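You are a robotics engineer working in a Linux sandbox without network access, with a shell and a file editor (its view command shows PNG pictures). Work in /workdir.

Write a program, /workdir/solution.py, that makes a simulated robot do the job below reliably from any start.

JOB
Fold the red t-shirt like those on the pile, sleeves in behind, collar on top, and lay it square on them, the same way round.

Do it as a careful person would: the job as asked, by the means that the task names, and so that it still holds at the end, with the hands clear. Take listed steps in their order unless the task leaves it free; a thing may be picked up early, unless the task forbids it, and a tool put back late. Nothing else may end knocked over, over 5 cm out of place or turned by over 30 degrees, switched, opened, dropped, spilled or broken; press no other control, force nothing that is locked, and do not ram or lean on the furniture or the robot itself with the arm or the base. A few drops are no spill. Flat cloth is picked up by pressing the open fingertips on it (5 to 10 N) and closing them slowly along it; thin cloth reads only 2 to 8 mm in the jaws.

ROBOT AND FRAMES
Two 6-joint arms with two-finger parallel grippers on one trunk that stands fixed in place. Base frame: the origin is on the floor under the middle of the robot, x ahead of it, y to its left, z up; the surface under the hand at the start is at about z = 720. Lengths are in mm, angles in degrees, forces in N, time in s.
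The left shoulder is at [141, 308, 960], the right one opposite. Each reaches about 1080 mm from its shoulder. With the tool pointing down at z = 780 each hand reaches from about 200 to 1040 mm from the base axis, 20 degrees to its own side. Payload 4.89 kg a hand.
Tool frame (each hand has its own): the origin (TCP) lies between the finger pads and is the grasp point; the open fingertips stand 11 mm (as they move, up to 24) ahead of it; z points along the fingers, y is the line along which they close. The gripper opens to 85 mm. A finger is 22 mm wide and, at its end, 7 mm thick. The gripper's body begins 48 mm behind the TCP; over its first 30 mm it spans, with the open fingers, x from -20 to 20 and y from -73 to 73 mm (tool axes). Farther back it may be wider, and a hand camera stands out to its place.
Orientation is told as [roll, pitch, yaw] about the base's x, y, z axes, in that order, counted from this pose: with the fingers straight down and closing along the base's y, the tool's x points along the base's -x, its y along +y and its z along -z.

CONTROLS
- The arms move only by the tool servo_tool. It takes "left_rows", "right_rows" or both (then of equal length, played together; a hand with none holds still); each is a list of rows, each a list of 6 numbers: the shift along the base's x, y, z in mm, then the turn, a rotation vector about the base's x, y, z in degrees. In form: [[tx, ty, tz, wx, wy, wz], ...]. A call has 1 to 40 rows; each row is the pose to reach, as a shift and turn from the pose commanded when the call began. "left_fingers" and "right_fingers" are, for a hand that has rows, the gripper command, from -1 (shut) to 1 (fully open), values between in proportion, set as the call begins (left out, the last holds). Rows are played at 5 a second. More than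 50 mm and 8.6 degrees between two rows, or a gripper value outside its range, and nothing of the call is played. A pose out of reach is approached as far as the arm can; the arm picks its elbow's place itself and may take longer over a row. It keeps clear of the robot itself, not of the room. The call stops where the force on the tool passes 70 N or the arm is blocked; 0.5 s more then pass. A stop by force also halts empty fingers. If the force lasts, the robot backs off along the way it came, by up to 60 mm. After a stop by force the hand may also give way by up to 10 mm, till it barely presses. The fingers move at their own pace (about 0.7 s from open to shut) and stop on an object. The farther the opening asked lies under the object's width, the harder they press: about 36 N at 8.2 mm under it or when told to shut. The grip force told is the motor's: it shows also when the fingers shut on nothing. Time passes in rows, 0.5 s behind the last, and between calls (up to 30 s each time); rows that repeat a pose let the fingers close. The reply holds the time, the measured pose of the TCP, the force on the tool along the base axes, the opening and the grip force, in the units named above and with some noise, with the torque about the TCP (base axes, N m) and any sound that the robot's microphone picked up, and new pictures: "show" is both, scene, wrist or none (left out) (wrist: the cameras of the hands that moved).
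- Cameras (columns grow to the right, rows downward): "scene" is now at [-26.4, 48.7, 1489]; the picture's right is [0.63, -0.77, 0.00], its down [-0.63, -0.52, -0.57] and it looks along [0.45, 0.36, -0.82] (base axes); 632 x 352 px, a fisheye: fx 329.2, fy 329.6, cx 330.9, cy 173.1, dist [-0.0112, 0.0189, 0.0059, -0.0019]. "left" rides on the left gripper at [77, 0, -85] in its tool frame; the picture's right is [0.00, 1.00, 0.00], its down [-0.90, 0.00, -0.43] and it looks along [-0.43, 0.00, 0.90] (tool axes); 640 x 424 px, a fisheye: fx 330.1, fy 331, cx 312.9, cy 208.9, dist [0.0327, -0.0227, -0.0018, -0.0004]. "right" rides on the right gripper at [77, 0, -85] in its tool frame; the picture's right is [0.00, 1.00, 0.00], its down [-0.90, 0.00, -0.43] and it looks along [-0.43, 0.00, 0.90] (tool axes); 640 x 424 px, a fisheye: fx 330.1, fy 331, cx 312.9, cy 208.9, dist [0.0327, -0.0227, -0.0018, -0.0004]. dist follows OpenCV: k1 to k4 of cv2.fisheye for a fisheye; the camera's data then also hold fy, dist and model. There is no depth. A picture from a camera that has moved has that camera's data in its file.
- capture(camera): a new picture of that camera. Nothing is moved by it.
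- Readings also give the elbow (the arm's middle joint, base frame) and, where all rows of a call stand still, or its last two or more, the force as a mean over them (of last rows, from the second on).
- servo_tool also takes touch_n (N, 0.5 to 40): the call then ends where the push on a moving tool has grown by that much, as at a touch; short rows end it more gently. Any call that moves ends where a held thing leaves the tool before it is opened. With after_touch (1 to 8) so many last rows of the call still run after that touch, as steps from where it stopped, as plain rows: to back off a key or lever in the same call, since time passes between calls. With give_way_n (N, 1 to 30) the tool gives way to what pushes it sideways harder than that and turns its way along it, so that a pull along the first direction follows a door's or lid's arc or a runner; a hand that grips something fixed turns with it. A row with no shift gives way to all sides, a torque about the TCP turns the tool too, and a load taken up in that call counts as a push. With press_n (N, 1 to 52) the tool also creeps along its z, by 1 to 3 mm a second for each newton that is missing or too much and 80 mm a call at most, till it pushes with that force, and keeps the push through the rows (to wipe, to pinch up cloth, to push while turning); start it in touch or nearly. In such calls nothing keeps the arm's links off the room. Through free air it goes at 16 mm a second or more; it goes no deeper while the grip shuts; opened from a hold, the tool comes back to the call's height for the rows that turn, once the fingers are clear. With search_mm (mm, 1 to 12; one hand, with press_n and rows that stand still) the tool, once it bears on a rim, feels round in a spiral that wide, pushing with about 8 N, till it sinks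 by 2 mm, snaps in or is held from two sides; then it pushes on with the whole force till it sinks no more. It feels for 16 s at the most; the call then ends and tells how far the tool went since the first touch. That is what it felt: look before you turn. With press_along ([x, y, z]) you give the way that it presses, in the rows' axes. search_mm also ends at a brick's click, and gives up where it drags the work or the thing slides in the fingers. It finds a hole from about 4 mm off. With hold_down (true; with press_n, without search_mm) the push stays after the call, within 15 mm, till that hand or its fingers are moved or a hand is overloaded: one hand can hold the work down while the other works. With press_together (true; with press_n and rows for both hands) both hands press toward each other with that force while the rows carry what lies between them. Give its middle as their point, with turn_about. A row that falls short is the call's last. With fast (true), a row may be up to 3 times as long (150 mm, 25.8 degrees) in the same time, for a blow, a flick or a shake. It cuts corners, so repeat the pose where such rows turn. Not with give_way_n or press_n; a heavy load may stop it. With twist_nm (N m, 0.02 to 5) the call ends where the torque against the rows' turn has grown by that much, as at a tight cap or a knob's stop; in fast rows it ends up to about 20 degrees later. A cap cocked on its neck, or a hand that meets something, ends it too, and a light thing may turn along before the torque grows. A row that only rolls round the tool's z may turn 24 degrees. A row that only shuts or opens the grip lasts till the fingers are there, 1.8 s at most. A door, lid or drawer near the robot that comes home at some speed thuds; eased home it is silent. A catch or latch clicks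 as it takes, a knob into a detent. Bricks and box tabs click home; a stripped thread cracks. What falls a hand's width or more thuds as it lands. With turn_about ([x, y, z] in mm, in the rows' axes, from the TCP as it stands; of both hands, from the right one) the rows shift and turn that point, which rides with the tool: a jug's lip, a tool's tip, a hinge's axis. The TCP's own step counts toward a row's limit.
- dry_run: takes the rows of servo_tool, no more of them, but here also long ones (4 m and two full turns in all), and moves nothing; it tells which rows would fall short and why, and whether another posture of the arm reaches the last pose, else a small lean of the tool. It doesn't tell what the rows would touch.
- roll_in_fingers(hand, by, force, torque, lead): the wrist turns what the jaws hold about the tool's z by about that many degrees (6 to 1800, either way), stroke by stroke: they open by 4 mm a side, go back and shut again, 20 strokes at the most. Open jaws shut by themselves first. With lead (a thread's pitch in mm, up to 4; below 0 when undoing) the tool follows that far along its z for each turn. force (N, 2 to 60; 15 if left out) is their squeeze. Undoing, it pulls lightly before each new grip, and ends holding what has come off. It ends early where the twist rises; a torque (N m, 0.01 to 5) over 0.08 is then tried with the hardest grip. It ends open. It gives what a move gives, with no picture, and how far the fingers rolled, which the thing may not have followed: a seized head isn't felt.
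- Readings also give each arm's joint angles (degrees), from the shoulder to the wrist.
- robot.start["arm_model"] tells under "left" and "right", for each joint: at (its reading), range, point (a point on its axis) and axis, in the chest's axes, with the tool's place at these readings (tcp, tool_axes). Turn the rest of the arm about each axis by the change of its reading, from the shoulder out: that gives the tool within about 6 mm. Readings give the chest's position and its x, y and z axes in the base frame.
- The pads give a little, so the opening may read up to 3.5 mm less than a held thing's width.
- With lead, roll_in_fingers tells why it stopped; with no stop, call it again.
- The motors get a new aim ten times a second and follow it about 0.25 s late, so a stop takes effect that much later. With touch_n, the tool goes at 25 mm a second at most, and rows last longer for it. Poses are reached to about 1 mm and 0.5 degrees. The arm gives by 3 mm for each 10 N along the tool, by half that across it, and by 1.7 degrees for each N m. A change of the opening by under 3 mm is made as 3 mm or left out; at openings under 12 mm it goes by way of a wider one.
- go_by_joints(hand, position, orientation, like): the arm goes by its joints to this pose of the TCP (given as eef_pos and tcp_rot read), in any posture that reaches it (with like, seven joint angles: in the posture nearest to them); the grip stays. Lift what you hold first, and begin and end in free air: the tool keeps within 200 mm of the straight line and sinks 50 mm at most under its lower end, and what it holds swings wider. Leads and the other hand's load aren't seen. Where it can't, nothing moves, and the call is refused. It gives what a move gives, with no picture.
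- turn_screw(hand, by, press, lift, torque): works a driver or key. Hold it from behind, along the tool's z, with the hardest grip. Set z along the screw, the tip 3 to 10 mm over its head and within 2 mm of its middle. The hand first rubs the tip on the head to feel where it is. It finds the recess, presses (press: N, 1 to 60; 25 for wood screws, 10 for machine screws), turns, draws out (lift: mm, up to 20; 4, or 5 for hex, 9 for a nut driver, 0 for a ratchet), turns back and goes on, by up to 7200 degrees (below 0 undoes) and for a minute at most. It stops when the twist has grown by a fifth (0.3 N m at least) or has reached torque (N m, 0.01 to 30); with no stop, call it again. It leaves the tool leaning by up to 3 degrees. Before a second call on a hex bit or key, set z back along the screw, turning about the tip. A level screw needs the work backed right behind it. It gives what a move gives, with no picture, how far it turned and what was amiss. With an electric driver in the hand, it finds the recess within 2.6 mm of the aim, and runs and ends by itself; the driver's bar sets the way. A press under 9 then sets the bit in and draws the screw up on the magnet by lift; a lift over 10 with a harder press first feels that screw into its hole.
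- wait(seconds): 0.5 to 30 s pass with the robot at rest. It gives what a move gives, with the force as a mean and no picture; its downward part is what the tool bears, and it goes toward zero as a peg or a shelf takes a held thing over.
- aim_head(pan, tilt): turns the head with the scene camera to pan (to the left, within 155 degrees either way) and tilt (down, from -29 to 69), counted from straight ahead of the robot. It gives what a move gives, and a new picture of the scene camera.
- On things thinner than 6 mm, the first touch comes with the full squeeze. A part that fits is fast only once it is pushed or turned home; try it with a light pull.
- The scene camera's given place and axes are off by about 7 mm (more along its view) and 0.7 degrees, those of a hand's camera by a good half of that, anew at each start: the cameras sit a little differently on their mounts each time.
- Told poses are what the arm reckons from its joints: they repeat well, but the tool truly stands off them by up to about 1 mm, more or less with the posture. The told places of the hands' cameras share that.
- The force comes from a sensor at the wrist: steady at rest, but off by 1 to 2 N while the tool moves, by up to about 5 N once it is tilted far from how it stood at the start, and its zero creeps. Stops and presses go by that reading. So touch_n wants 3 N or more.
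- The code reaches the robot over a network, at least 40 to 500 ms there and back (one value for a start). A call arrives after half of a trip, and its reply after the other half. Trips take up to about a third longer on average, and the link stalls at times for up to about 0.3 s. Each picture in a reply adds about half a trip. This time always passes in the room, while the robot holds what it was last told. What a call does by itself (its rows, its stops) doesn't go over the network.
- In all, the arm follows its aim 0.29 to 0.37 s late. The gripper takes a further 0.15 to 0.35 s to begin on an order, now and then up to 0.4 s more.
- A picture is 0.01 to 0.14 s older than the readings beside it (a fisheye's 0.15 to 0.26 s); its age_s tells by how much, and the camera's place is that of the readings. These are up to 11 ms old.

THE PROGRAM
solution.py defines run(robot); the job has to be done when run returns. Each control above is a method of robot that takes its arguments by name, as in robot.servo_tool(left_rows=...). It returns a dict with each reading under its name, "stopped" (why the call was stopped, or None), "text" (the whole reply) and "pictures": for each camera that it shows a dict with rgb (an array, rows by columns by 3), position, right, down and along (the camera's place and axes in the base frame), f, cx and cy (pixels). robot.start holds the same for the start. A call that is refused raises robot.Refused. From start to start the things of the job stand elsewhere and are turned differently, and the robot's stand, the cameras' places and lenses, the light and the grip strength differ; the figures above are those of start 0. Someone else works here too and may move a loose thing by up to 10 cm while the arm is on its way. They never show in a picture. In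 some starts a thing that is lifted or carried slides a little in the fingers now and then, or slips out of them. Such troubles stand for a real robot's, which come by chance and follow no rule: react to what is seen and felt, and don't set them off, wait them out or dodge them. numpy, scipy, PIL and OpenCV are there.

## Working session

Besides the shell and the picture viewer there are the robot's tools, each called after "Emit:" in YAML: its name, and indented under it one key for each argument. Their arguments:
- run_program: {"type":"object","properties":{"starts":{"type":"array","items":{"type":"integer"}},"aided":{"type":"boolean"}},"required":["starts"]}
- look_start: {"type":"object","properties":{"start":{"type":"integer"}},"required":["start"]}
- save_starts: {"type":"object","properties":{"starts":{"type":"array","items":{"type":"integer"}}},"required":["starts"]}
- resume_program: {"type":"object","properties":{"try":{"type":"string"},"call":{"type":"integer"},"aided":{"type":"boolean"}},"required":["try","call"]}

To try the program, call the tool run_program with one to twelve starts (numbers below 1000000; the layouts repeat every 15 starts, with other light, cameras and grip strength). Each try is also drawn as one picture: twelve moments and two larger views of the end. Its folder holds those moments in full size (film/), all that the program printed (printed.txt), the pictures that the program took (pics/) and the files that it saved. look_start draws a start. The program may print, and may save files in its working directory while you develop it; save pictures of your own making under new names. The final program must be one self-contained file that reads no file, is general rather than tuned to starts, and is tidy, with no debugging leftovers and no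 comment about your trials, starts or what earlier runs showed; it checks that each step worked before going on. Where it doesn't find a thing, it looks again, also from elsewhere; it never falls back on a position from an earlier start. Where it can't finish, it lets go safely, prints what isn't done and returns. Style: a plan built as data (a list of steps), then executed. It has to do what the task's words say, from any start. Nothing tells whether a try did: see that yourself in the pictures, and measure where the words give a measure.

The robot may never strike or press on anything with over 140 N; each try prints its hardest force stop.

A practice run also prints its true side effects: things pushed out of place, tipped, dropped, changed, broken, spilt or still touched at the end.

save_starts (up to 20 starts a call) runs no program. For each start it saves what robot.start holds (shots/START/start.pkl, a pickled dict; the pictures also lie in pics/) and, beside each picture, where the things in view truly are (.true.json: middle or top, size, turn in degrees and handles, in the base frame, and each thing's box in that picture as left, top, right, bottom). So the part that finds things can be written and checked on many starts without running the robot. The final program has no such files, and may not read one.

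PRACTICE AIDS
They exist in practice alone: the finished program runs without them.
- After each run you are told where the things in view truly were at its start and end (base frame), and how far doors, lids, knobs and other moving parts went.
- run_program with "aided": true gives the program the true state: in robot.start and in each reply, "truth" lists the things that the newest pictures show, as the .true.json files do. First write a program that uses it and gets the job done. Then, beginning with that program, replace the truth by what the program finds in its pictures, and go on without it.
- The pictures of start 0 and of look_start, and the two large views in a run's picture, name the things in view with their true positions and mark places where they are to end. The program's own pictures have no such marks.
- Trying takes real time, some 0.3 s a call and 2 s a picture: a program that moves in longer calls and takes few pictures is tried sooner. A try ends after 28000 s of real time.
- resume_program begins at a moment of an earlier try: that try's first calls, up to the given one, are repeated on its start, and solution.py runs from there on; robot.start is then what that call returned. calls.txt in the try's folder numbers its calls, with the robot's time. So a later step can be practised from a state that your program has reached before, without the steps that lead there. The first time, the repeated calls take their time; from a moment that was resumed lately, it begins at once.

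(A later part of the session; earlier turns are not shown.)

```bash
cd /workdir; cat > dev/base.py <<'E'
import time, pickle
import numpy as np, cv2
from scipy.spatial.transform import Rotation as Rot
HANDS=('left','right')
R0=np.diag([-1.,1.,-1.])
def rpy(r,p,y): return Rot.from_euler('xyz',[r,p,y],degrees=True)
class Bot:
    def __init__(s,robot):
        s.r=robot; s.last=robot.start; s.n=0; s.t0=time.time(); s.shots=[]
    def pos(s,h): return np.array(s.last[h+'_eef_pos'],float)
    def rot(s,h): return rpy(*s.last[h+'_tcp_rot'])
    def take(s,res,tag=''):
        if 'left_eef_pos' in res: s.last=res
        L=s.last
        print(f"[{time.time()-s.t0:6.1f}] t={res.get('t')} {tag} stop={res.get('stopped')}",*[f"| {h[0]} {L[h+'_eef_pos']} {L[h+'_tcp_rot']} F{L[h+'_force']} w{L[h+'_gripper_width']}" for h in HANDS],flush=True)
        if res.get('truth'):
            for t in (res['truth']['things'] if isinstance(res['truth'],dict) else res['truth']):
                if 'red' in t['name'] and res.get('pictures'): print('     truth',t)
        if res.get('pictures'):
            s.shots.append((tag,res)); pickle.dump(s.shots,open('shots.pkl','wb'))
        return res
    def move(s,speed=220,hold=0,fingers=None,tag='',**kw):
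        tg={h:kw.pop(h) for h in HANDS if h in kw}
        d={}
        n=1
        for h,(p,r) in tg.items():
            dp=np.array(p,float)-s.pos(h)
            dr=np.zeros(3) if r is None else ((rpy(*r) if not isinstance(r,Rot) else r)*s.rot(h).inv()).as_rotvec(degrees=True)
            d[h]=np.r_[dp,dr]
            n=max(n,int(np.ceil(np.linalg.norm(dp)/(speed/5))),int(np.ceil(np.linalg.norm(dr)/8.2)))
        a={h+'_rows':[(v*min(1,(i+1)/n)).tolist() for i in range(n+hold)] for h,v in d.items()}
        for h,f in (fingers or {}).items(): a[h+'_fingers']=f
        return s.take(s.r.servo_tool(**a,**kw),tag)
    def grip(s,h,f,n=1,tag='grip',**kw):
        return s.take(s.r.servo_tool(**{h+'_rows':[[0]*6]*n,h+'_fingers':f},**kw),tag)
    def cap(s,c,tag=''):
        return s.take(s.r.capture(camera=c),tag or 'cap '+c)
E
cat > dev/e1.py <<'E'
def run(robot):
    b=Bot(robot)
    print(robot.start.get('truth'))
    r=b.take(robot.aim_head(pan=0,tilt=50),'head'); print(r['text'])
    b.move(left=([680,63,900],[0,0,0]),right=([500,-300,1100],[0,0,0]),show='both',tag='over')
    b.move(left=([680,63,810],[0,0,0]),tag='down')
    r=b.move(left=([680,63,735],None),touch_n=5,show='wrist',tag='touch'); print(r['text'])
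    r=b.grip('left',-1,5,show='both'); print(r['text'])
    b.move(left=([600,150,1000],None),show='both',tag='lift')
    b.move(left=([600,150,1300],None),show='both',tag='lift')
    r=b.take(robot.aim_head(pan=10,tilt=30),'head')
    r=b.take(robot.wait(seconds=2),'wait'); print(r['text'])
    b.cap('scene')
E
cat dev/base.py dev/e1.py > solution.py
```

```text
(no output)
```

Emit:
run_program:
  starts: [3]
  aided: true

```text
start 3: the program ran to its end; ended at 21 s after 10 calls; force stops 0; side effects: beach tee is still touched; picture: runs/003_start3/film.png
truly, at the start (base frame, mm): red t-shirt middle [680.0, 63.0, 746.0], its own corners (two of the hem, then the upper outer ends) [[696.0, 53.0, 721.0], [674.0, 116.0, 721.0], [659.0, 155.0, 725.0], [731.0, -22.0, 721.0]], the middle of its top edge [701.0, 176.0, 721.0], 24% lying open; folded teal t-shirt middle [609.0, -300.0, 751.0], turned -92.0 degrees; folded yellow t-shirt middle [607.0, -299.0, 730.0], turned -94.0 degrees
truly, at the end (base frame, mm): red t-shirt middle [600.0, 146.0, 1264.0], its own corners (two of the hem, then the upper outer ends) [[618.0, 146.0, 1264.0], [597.0, 150.0, 1208.0], [572.0, 183.0, 1215.0], [644.0, 122.0, 1204.0]], the middle of its top edge [624.0, 212.0, 1196.0], 15% lying open; folded teal t-shirt middle [609.0, -300.0, 751.0], turned -92.0 degrees; folded yellow t-shirt middle [607.0, -299.0, 730.0], turned -94.0 degrees
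.6 lift stop=None | l [599.2, 150.8, 1301.1] [-0.2, 0.0, 0.3] F[0.2, -0.2, -0.5] w18.5 | r [500.0, -299.6, 1100.1] [0.0, 0.0, -0.1] F[0.0, 0.6, 0.4] w85.1
     truth {'name': 'red t-shirt', 'centre': [600.0, 146.0, 1265.0], 'corners': [[656.0, 86.0, 1205.0], [673.0, 182.0, 1249.0], [513.0, 201.0, 1232.0], [505.0, 122.0, 1265.0]], 'top_z': 1320.0, 'own_corners': [[617.0, 146.0, 1264.0], [597.0, 150.0, 1208.0], [572.0, 183.0, 1215.0], [643.0, 123.0, 1204.0]], 'lies_open': 0.15, 'neck': [624.0, 214.0, 1197.0]}
[ 233.3] t=18.0 head stop=None | l [599.5, 150.8, 1301.0] [-0.2, 0.0, 0.3] F[0.2, 0.0, -0.5] w18.5 | r [500.0, -299.6, 1100.1] [0.1, 0.0, -0.1] F[0.2, 0.5, 0.2] w85.1
     truth {'name': 'red t-shirt', 'centre': [600.0, 146.0, 1264.0], 'corners': [[658.0, 84.0, 1205.0], [673.0, 182.0, 1249.0], [514.0, 200.0, 1231.0], [506.0, 122.0, 1265.0]], 'top_z': 1320.0, 'own_corners': [[618.0, 146.0, 1264.0], [597.0, 149.0, 1208.0], [572.0, 182.0, 1215.0], [644.0, 121.0, 1204.0]], 'lies_open': 0.15, 'neck': [624.0, 212.0, 1196.0]}
[ 268.0] t=20.6 wait stop=None | l [599.5, 150.8, 1301.0] [-0.2, 0.0, 0.3] F[0.3, 0.1, -0.4] w18.5 | r [500.0, -299.6, 1100.1] [0.1, 0.0, -0.1] F[0.2, 0.7, 0.3] w85.1
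t: 20.6
left_eef_pos: [599.5, 150.8, 1301.0]
left_tcp_rot: [-0.2, 0.0, 0.3]
left_force: [0.3, 0.1, -0.4]
left_mean force: [0.26, -0.01, -0.53]
left_moment: [0.02, 0.03, 0.02]
left_gripper_width: 18.5
left_finger_force: 32.5
left_joint angles: [13.6, 19.3, 0.0, 43.2, 62.4, 89.8, 13.9]
left_elbow: [195.1, 380.2, 1361.1]
right_eef_pos: [500.0, -299.6, 1100.1]
right_tcp_rot: [0.1, 0.0, -0.1]
right_force: [0.2, 0.7, 0.3]
right_mean force: [0.2, 0.56, 0.44]
right_moment: [-0.08, 0.06, 0.01]
right_gripper_width: 85.1
right_finger_force: 0.0
right_joint angles: [-1.8, -7.3, 0.0, 103.1, 95.8, 89.9, -1.8]
right_elbow: [6.0, -411.1, 1382.1]
chest position: [0.1, -0.1, 959.9]
chest axes: [[1.0, 0.0, 0.0], [0.0, 1.0, 0.0], [0.0, 0.0, 1.0]]
head pan, tilt: [9.9, 30.0]
[ 270.6] t=None cap scene stop=None | l [599.5, 150.8, 1301.0] [-0.2, 0.0, 0.3] F[0.3, 0.1, -0.4] w18.5 | r [500.0, -299.6, 1100.1] [0.1, 0.0, -0.1] F[0.2, 0.7, 0.3] w85.1
     truth {'name': 'red t-shirt', 'centre': [600.0, 146.0, 1264.0], 'corners': [[657.0, 85.0, 1205.0], [673.0, 182.0, 1249.0], [514.0, 201.0, 1231.0], [506.0, 122.0, 1265.0]], 'top_z': 1320.0, 'own_corners': [[618.0, 146.0, 1264.0], [597.0, 150.0, 1208.0], [572.0, 183.0, 1215.0], [644.0, 122.0, 1204.0]], 'lies_open': 0.15, 'neck': [624.0, 212.0, 1196.0]}
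```

```bash
cd /workdir; ls -R runs/003_start3 | head -60; cat runs/003_start3/calls.txt; grep -E '^\[' runs/003_start3/printed.txt
```

```text
runs/003_start3:
calls.txt
film
film.png
pics
printed.txt
shots.pkl
solution.py

runs/003_start3/film:
00_0s.png
01_1s.png
02_3s.png
03_3s.png
04_8s.png
05_12s.png
06_14s.png
07_17s.png
08_18s.png
09_18s.png
10_21s.png
11_21s.png

runs/003_start3/pics:
000_left.json
000_left.png
000_right.json
000_right.png
000_scene.json
000_scene.png
001_scene.json
001_scene.png
002_left.json
002_left.png
002_right.json
002_right.png
002_scene.json
002_scene.png
004_left.json
004_left.png
006_left.json
006_left.png
006_scene.json
006_scene.png
007_left.json
007_left.png
007_scene.json
007_scene.png
008_left.json
008_left.png
008_scene.json
008_scene.png
009_scene.json
009_scene.png
011_scene.json
011_scene.png
1 1.1 s aim_head
2 3.4 s servo_tool
3 4.9 s servo_tool
4 8.5 s servo_tool
5 12.0 s servo_tool
6 14.2 s servo_tool
7 16.6 s servo_tool
8 18.0 s aim_head
9 20.6 s wait
10 20.6 s capture
[{'name': 'red t-shirt', 'centre': [680.0, 63.0, 746.0], 'corners': [[604.0, -3.0, 751.0], [760.0, -46.0, 727.0], [734.0, 164.0, 728.0], [577.0, 118.0, 725.0]], 'top_z': 793.0, 'own_corners': [[696.0, 53.0, 721.0], [674.0, 116.0, 721.0], [659.0, 155.0, 725.0], [731.0, -22.0, 721.0]], 'lies_open': 0.24, 'neck': [701.0, 176.0, 721.0]}, {'name': 'folded teal t-shirt', 'centre': [609.0, -300.0, 751.0], 'size': [189.0, 229.0, 21.0], 'yaw': -92.0, 'tilt': 0, 'foot_top_z': [741.0, 762.0]}, {'name': 'folded yellow t-shirt', 'centre': [607.0, -299.0, 730.0], 'size': [189.0, 229.0, 21.0], 'yaw': -94.0, 'tilt': 0, 'foot_top_z': [718.0, 742.0]}]
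[  24.3] t=1.1 head stop=None | l [514.2, 224.2, 1085.2] [0.0, 0.0, 0.0] F[0.2, 0.0, 0.3] w85.1 | r [547.0, -121.6, 1067.9] [0.0, 0.0, -0.1] F[0.0, -0.1, -0.1] w85.1
[  58.2] t=3.4 over stop=None | l [679.6, 63.0, 899.7] [0.1, 0.1, 0.0] F[-0.3, 0.7, 0.9] w85.1 | r [499.9, -300.0, 1100.2] [0.1, 0.0, -0.1] F[0.5, 0.8, 0.6] w85.1
[  59.6] t=4.9 down stop=None | l [680.1, 62.9, 810.3] [0.0, 0.0, 0.0] F[0.1, 0.3, 0.6] w85.1 | r [500.0, -299.7, 1100.1] [0.1, 0.0, -0.1] F[0.4, 0.8, 0.3] w85.1
[  88.5] t=8.5 touch stop=stopped in row 2 (left hand): the force on the tool changed by as much as was asked; the commanded pose now lies on the row's line, as far along as the tool got | l [680.4, 63.3, 747.7] [0.2, 0.0, 0.0] F[0.4, 0.0, 3.8] w85.1 | r [500.0, -299.6, 1100.1] [0.1, 0.0, -0.1] F[0.4, 0.8, 0.3] w85.1
[ 146.0] t=12.0 grip stop=None | l [682.2, 63.5, 756.5] [0.0, -0.6, 0.3] F[1.1, 2.7, 20.5] w19.6 | r [499.5, -299.7, 1100.3] [0.1, 0.0, -0.1] F[0.1, 0.7, 0.4] w85.1
[ 179.5] t=14.2 lift stop=None | l [598.0, 149.6, 989.6] [-0.2, 0.1, 0.3] F[-0.8, 0.0, -0.4] w18.5 | r [499.9, -299.5, 1100.1] [0.1, 0.0, -0.1] F[0.2, 0.6, 0.4] w85.1
[ 214.3] t=16.6 lift stop=None | l [599.2, 150.8, 1301.1] [-0.2, 0.0, 0.3] F[0.2, -0.2, -0.5] w18.5 | r [500.0, -299.6, 1100.1] [0.0, 0.0, -0.1] F[0.0, 0.6, 0.4] w85.1
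[ 233.3] t=18.0 head stop=None | l [599.5, 150.8, 1301.0] [-0.2, 0.0, 0.3] F[0.2, 0.0, -0.5] w18.5 | r [500.0, -299.6, 1100.1] [0.1, 0.0, -0.1] F[0.2, 0.5, 0.2] w85.1
[ 268.0] t=20.6 wait stop=None | l [599.5, 150.8, 1301.0] [-0.2, 0.0, 0.3] F[0.3, 0.1, -0.4] w18.5 | r [500.0, -299.6, 1100.1] [0.1, 0.0, -0.1] F[0.2, 0.7, 0.3] w85.1
[ 270.6] t=None cap scene stop=None | l [599.5, 150.8, 1301.0] [-0.2, 0.0, 0.3] F[0.3, 0.1, -0.4] w18.5 | r [500.0, -299.6, 1100.1] [0.1, 0.0, -0.1] F[0.2, 0.7, 0.3] w85.1
```

View /workdir/runs/003_start3/film.png

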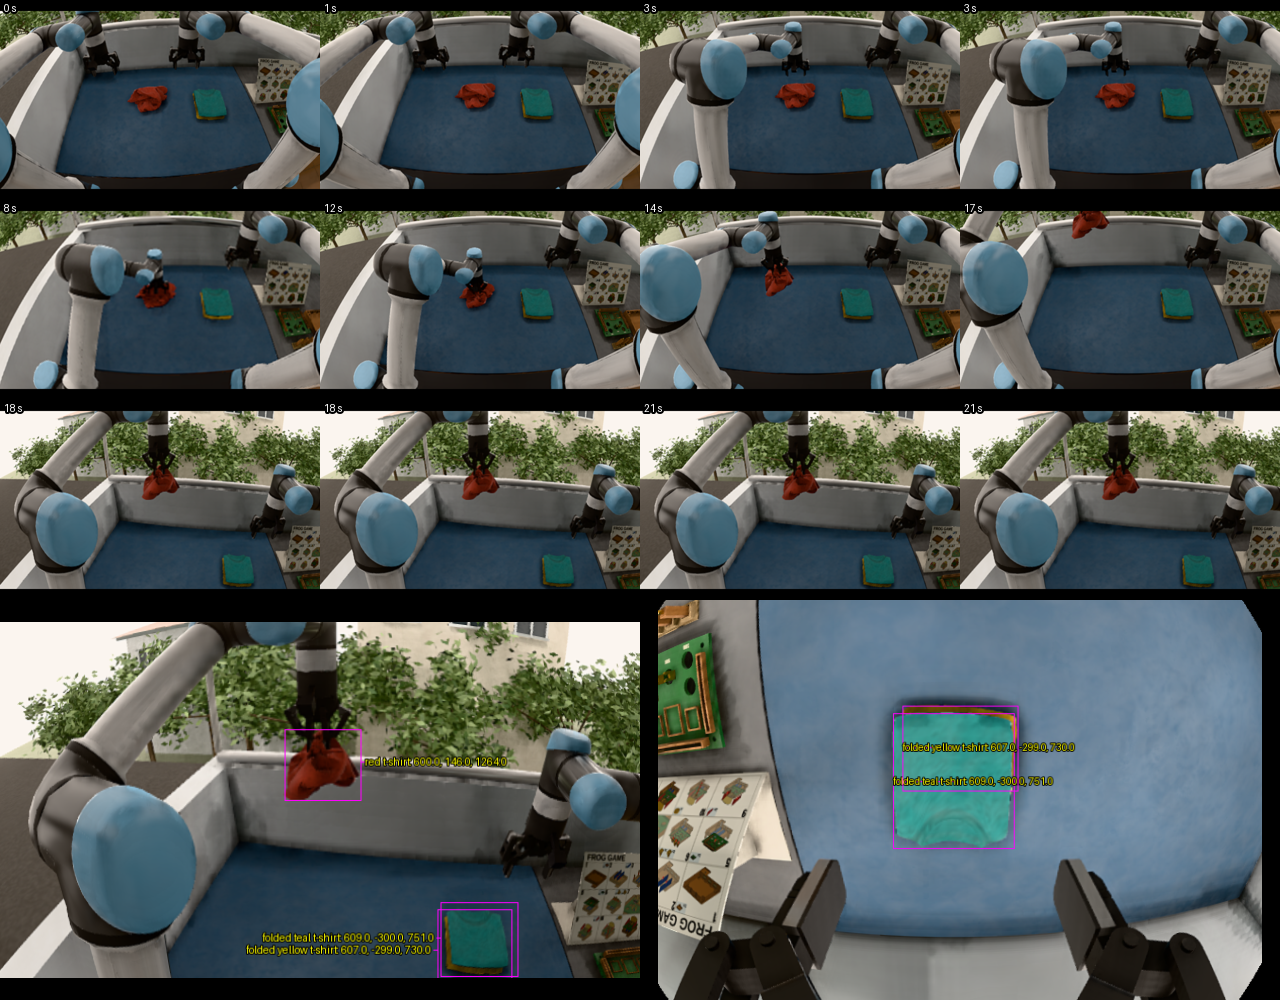

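View /workdir/view/a.png

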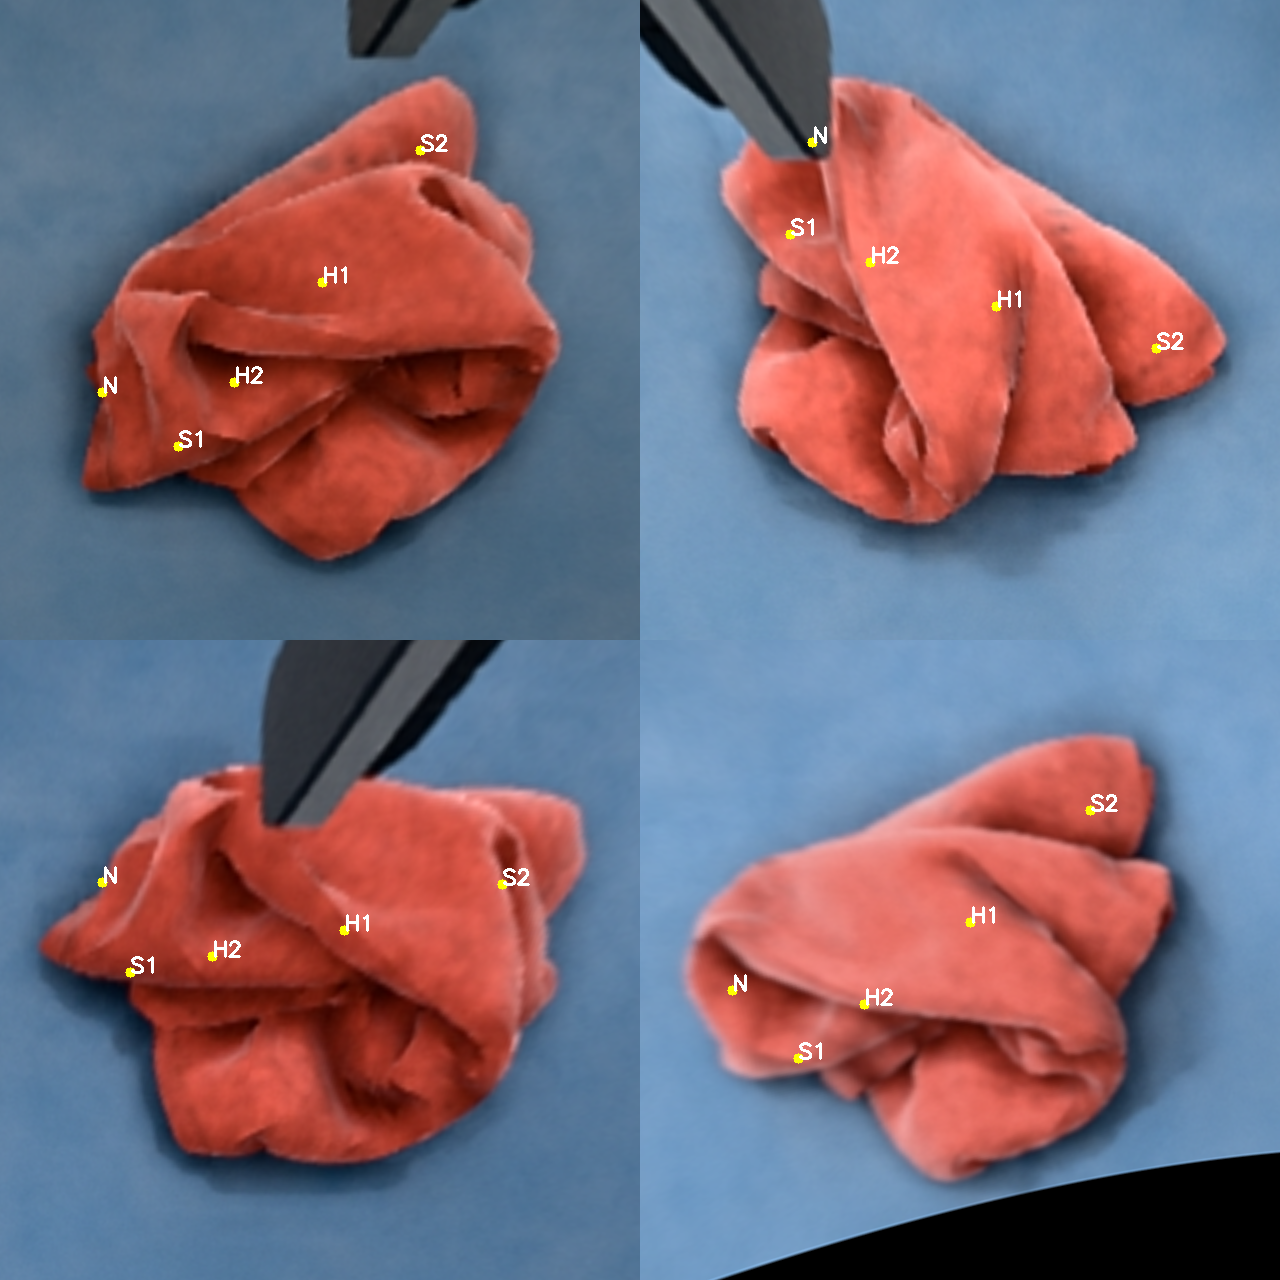

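View /workdir/view/b.png

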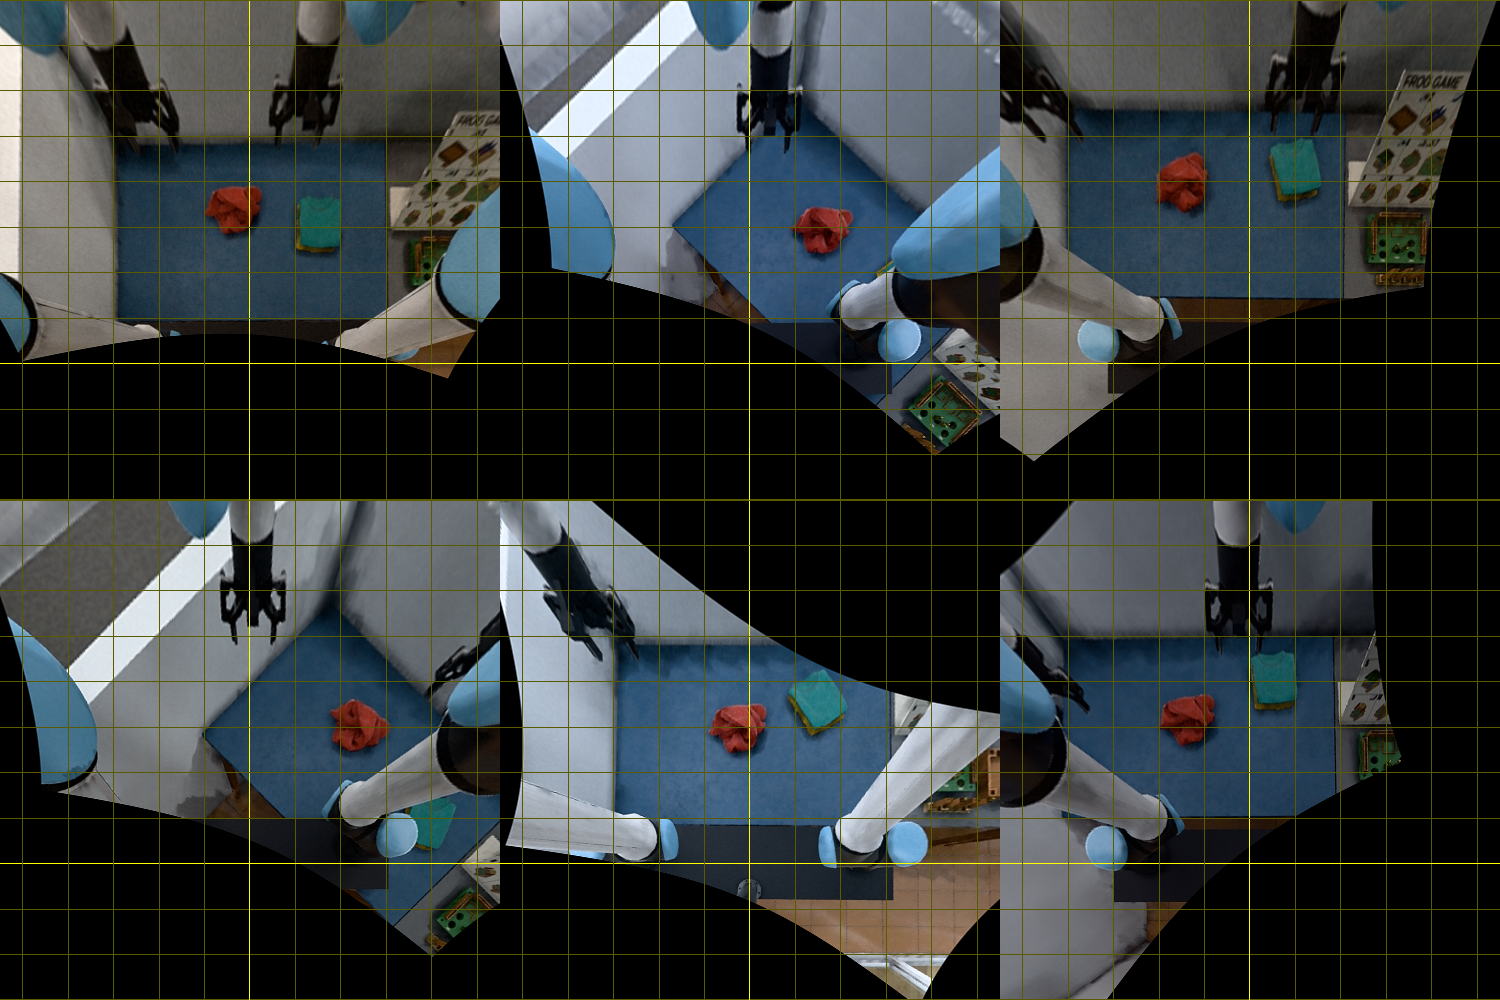

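```bash
cd /workdir; cat > dev/v2.py <<'E'
import sys; sys.path.insert(0,'dev')
from cam import *; import pickle,json
for i in range(15):
    d=pickle.load(open(f'shots/{i}/start.pkl','rb'))
    for c in ('scene','left','right'):
        im=d['pictures'][c]['rgb']; hsv=cv2.cvtColor(im.astype(np.float32)/255,cv2.COLOR_RGB2HSV); H=(hsv[...,0]+60)%360-60
        s=f'{i} {c:5s} {im.shape[:2]} f{d["pictures"][c]["f"]:.0f}'
        for n,m in (('red',(abs(H)<14)&(hsv[...,1]>.35)),('mat',(H>195)&(H<235)&(hsv[...,1]>.3)),('teal',(H>150)&(H<195)&(hsv[...,1]>.35))):
            if m.sum()>200: s+=f' | {n} H{np.percentile(H[m],[2,50,98]).round().astype(int)} S{np.percentile(hsv[...,1][m],[2,50,98]).round(2)} V{np.median(hsv[...,2][m]):.2f}'
        if i%2==0: print(s)
E
python3 dev/v2.py
```

```text
0 scene (352, 632) f329 | red H[-9  6 13] S[0.37 0.74 1.  ] V0.23 | mat H[203 210 231] S[0.33 0.57 0.85] V0.34 | teal H[160 183 192] S[0.53 0.74 0.9 ] V0.35
0 left  (424, 640) f330 | red H[-3  6  8] S[0.49 0.77 1.  ] V0.54 | mat H[208 211 216] S[0.33 0.4  0.57] V0.49 | teal H[161 179 192] S[0.35 0.46 1.  ] V0.49
0 right (424, 640) f330 | red H[0 5 8] S[0.42 0.63 0.93] V0.78 | mat H[210 212 215] S[0.34 0.38 0.53] V0.71 | teal H[177 182 187] S[0.39 0.55 0.77] V0.69
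2 scene (352, 632) f329 | red H[-9  3 14] S[0.36 0.7  1.  ] V0.32 | mat H[205 211 227] S[0.32 0.56 0.83] V0.45 | teal H[151 167 194] S[0.39 0.71 1.  ] V0.12
2 left  (424, 640) f330 | red H[-3  4  5] S[0.42 0.65 0.97] V0.80 | mat H[209 213 229] S[0.33 0.38 0.72] V0.69
2 right (424, 640) f330 | red H[-7  1  4] S[0.37 0.52 0.82] V0.79 | mat H[210 213 222] S[0.36 0.47 0.67] V0.74 | teal H[186 188 190] S[0.56 0.65 0.72] V0.74
4 scene (352, 632) f329 | red H[-7  7 12] S[0.38 0.83 1.  ] V0.36 | mat H[201 208 213] S[0.33 0.49 0.72] V0.36 | teal H[165 179 191] S[0.5  0.73 0.88] V0.37
4 left  (424, 640) f330 | red H[0 6 9] S[0.44 0.69 0.94] V0.62 | mat H[206 209 220] S[0.37 0.43 0.71] V0.52 | teal H[160 180 192] S[0.36 0.5  1.  ] V0.02
4 right (424, 640) f330 | red H[0 6 8] S[0.44 0.65 0.94] V0.78 | mat H[208 211 212] S[0.3  0.34 0.45] V0.65 | teal H[175 177 181] S[0.42 0.57 0.66] V0.66
6 scene (352, 632) f329 | red H[-2 11 13] S[0.41 0.87 1.  ] V0.37 | mat H[195 202 207] S[0.35 0.51 0.73] V0.31 | teal H[168 192 195] S[0.37 0.56 0.89] V0.37
6 left  (424, 640) f330 | red H[ 0 10 12] S[0.47 0.8  1.  ] V0.54 | mat H[200 204 207] S[0.33 0.39 0.68] V0.43 | teal H[159 173 194] S[0.35 0.52 1.  ] V0.24
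6 right (424, 640) f330 | red H[ 4  9 12] S[0.43 0.66 0.95] V0.81 | mat H[203 206 208] S[0.32 0.36 0.49] V0.71 | teal H[173 176 186] S[0.43 0.59 0.73] V0.73
8 scene (352, 632) f329 | red H[-8  3  5] S[0.44 0.69 0.98] V0.47 | mat H[200 208 212] S[0.31 0.55 0.82] V0.47 | teal H[153 185 194] S[0.38 0.73 0.88] V0.50
8 left  (424, 640) f330 | red H[-6  3  6] S[0.42 0.68 0.98] V0.50 | mat H[203 209 216] S[0.43 0.59 0.96] V0.53
8 right (424, 640) f330 | red H[-3  3  5] S[0.41 0.58 0.78] V0.70 | mat H[200 210 215] S[0.34 0.51 0.84] V0.60 | teal H[173 192 194] S[0.39 0.64 1.  ] V0.10
10 scene (352, 632) f329 | red H[-6  9 12] S[0.45 0.76 0.98] V0.37 | mat H[198 206 209] S[0.32 0.63 0.82] V0.40 | teal H[160 185 194] S[0.36 0.75 1.  ] V0.38
10 left  (424, 640) f330 | red H[ 0  8 11] S[0.43 0.73 1.  ] V0.54 | mat H[202 207 210] S[0.38 0.44 0.65] V0.52 | teal H[156 178 192] S[0.36 0.5  1.  ] V0.46
10 right (424, 640) f330 | red H[2 7 9] S[0.39 0.61 0.84] V0.87 | mat H[203 208 210] S[0.33 0.37 0.49] V0.78 | teal H[174 178 192] S[0.41 0.57 0.7 ] V0.80
12 scene (352, 632) f329 | red H[-9  7 12] S[0.39 0.83 1.  ] V0.35 | mat H[200 206 213] S[0.34 0.54 0.76] V0.35 | teal H[160 180 192] S[0.37 0.72 1.  ] V0.35
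12 left  (424, 640) f330 | red H[-4  7  9] S[0.45 0.74 1.  ] V0.49 | mat H[205 209 212] S[0.4  0.46 0.65] V0.47 | teal H[165 181 192] S[0.38 0.51 1.  ] V0.50
12 right (424, 640) f330 | red H[-3  7 10] S[0.38 0.67 1.  ] V0.55 | mat H[206 209 211] S[0.34 0.38 0.51] V0.59 | teal H[175 178 185] S[0.42 0.57 0.78] V0.61
14 scene (352, 632) f329 | red H[-8  4  7] S[0.45 0.71 1.  ] V0.46 | mat H[204 210 217] S[0.31 0.5  0.76] V0.47 | teal H[156 185 193] S[0.35 0.67 0.79] V0.51
14 left  (424, 640) f330 | red H[-3  4  6] S[0.43 0.71 0.97] V0.56 | mat H[203 209 212] S[0.38 0.53 0.85] V0.54 | teal H[174 185 191] S[0.45 0.56 1.  ] V0.56
14 right (424, 640) f330 | red H[-4  3  5] S[0.37 0.58 0.8 ] V0.73 | mat H[203 211 213] S[0.34 0.48 0.73] V0.66 | teal H[184 185 187] S[0.57 0.68 0.76] V0.69
```

```bash
cd /workdir; cat >> dev/base.py <<'E'
    def path(s,fingers=None,tag='',**kw):
        """per hand a list of (pos, rot or None, rows)"""
        a={}
        for h in HANDS:
            if h not in kw: continue
            p0,r0=s.pos(h),s.rot(h); p,r=p0,r0; rows=[]
            for q,o,n in kw.pop(h):
                q=np.array(q,float); o=r if o is None else (o if isinstance(o,Rot) else rpy(*o))
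                w=(o*r.inv()).as_rotvec()
                for i in range(1,n+1):
                    rows.append(np.r_[p+(q-p)*i/n-p0,(Rot.from_rotvec(w*i/n)*r*r0.inv()).as_rotvec(degrees=True)].tolist())
                p,r=q,o
            a[h+'_rows']=rows
        n=max(len(v) for v in a.values())
        for v in a.values(): v+= [v[-1]]*(n-len(v))
        for h,f in (fingers or {}).items(): a[h+'_fingers']=f
        return s.take(s.r.servo_tool(**a,**kw),tag)
def redmask(im):
    hsv=cv2.cvtColor(cv2.GaussianBlur(im,(0,0),.8).astype(np.float32)/255,cv2.COLOR_RGB2HSV); H=(hsv[...,0]+60)%360-60
    m=((H>-20)&(H<15)&(hsv[...,1]>.33)&(hsv[...,2]>.1)).astype(np.uint8)
    m=cv2.morphologyEx(m,cv2.MORPH_OPEN,np.ones((3,3),np.uint8))
    n,l,st,_=cv2.connectedComponentsWithStats(m)
    return l==1+np.argmax(st[1:,4]) if n>1 else m>0
def redpts(pic,z):
    c=Cam(pic); v,u=np.nonzero(redmask(c.rgb)); return c.on_plane(np.c_[u,v],z)[:,:2]
def opening(w): return w/42.5-1
def wrap(a,p=180): return (a+p/2)%p-p/2
E
cat > dev/e2.py <<'E'
def pinch(b,h,p,yaw,w,tag):
    b.move(**{h:([*p,775],[0,0,yaw])},fingers={h:opening(w)},show='wrist',tag=tag+' above')
    b.move(**{h:([*p,735],None)},touch_n=7,tag=tag+' touch')
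    b.grip(h,-1,1,tag=tag+' shut',show='wrist')
def hang_len(b,h):
    c=Cam(b.last['pictures']['scene']); v,u=np.nonzero(redmask(c.rgb)); r=c.rays(np.c_[u,v]); p=b.pos(h)
    t=((p-c.o)[:2]@r[:,:2].T)/(r[:,:2]**2).sum(1); z=c.o[2]+t*r[:,2]
    L=p[2]-np.percentile(z,.1); print('hang',L); return L
def run(robot):
    b=Bot(robot); k={680:0,614:1,610:2,600:3}[int(robot.start['truth'][0]['centre'][0])]
    c=np.array(robot.start['truth'][0]['centre'][:2])
    robot.aim_head(pan=5,tilt=38)
    r=b.move(left=([c[0]+40,c[1],1000],[0,0,0]),right=([500,-300,1050],[0,0,0]),show='wrist',tag='look')
    P=redpts(r['pictures']['left'],728); m=P.mean(0); d=np.linalg.norm(P-m,axis=1)
    if k==1: d[(P-m)[:,1]<0]=0
    tip=P[np.argmax(d)]; u=(tip-m)/np.linalg.norm(tip-m); yaw=wrap(np.degrees(np.arctan2(u[1],u[0])))
    if k==2:
        b.move(left=([*m,830],[0,0,45]),fingers={'left':opening(40)},tag='above',show='wrist')
        b.move(left=([*m,785],None),tag='down'); b.grip('left',-1,1,show='wrist')
    else:
        b.move(left=([*(tip-20*u),830],[0,0,yaw]),tag='to')
        pinch(b,'left',tip-20*u,yaw,45,'p1')
    A=np.array([560,20]); 
    b.path(left=[(b.pos('left')+[0,0,120],None,3),([*A,1330],[0,0,0],12),([*A,1330],None,2)],right=[([420,-330,1050],[50,0,0],10)],show='both',tag='hang1')
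    if k==3:
        b.path(left=[([*A,1230],None,1),([*A,1230],None,1),([*A,1360],None,1),([*A,1360],None,1)]*3+[([*A,1330],None,3)],right=[(b.pos('right'),None,1)],fast=True,show='both',tag='shake')
    L=hang_len(b,'left')
    r=b.path(left=[([*A,720+L],None,int(abs(610-L)/45)+1),([A[0],A[1]+280,720+L-220],None,8)],right=[([520,-60,1000],[0,0,0],14)],show='both',tag='drag1')
    P=redpts(r['pictures']['right'],722); tip=P[np.argmin(P[:,1])]; near=P[np.linalg.norm(P-tip,axis=1)<70].mean(0); u=(tip-near)/np.linalg.norm(tip-near)
    yaw=wrap(np.degrees(np.arctan2(u[1],u[0]))-60)+60; print(tip,u,yaw)
    pinch(b,'right',tip-20*u,yaw,45,'p2')
    b.grip('left',1,1)
    A=np.array([560,200])
    b.path(right=[(b.pos('right')+[0,0,150],None,4),([560,60,1330],[0,0,0],14),([560,60,1330],None,2)],left=[([420,380,1100],[-50,0,0],12)],show='both',tag='hang2')
    L=hang_len(b,'right'); L=min(L,640)
    r=b.path(right=[([*A,720+L],None,int(abs(610-L)/45)+4),([A[0],A[1]-280,720+L-220],None,8)],left=[([520,260,1000],[0,0,0],14)],show='both',tag='drag2')
    P=redpts(r['pictures']['left'],722); tip=P[np.argmax(P[:,1])]; near=P[np.linalg.norm(P-tip,axis=1)<70].mean(0); u=(tip-near)/np.linalg.norm(tip-near)
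    yaw=wrap(np.degrees(np.arctan2(u[1],u[0]))+60)-60; print(tip,u,yaw)
    pinch(b,'left',tip-20*u,yaw,45,'p3')
    D=L-50
    b.path(left=[(b.pos('left')+[0,-40,150],None,4),([650,100+D/2,1150],[0,0,-90],12),([650,100+D/2,1150],None,2)],right=[(b.pos('right'),None,4),([650,100-D/2,1150],[0,0,90],12)],show='both',tag='stretch')
    b.path(left=[([740,100+D/2,1020],None,4),([380,100+D/2,765],None,12)],right=[([740,100-D/2,1020],None,4),([380,100-D/2,765],None,12)],show='both',tag='lay')
    b.path(left=[(b.pos('left'),None,3),([450,300,1000],None,7),([560,200,1200],[0,0,0],12)],right=[(b.pos('right'),None,3),([450,-200,1000],None,7),([560,-100,1200],[0,0,0],12)],fingers={'left':1,'right':1},show='both',tag='end')
E
cat dev/cam.py dev/base.py dev/e2.py > solution.py
```

```text
(no output)
```

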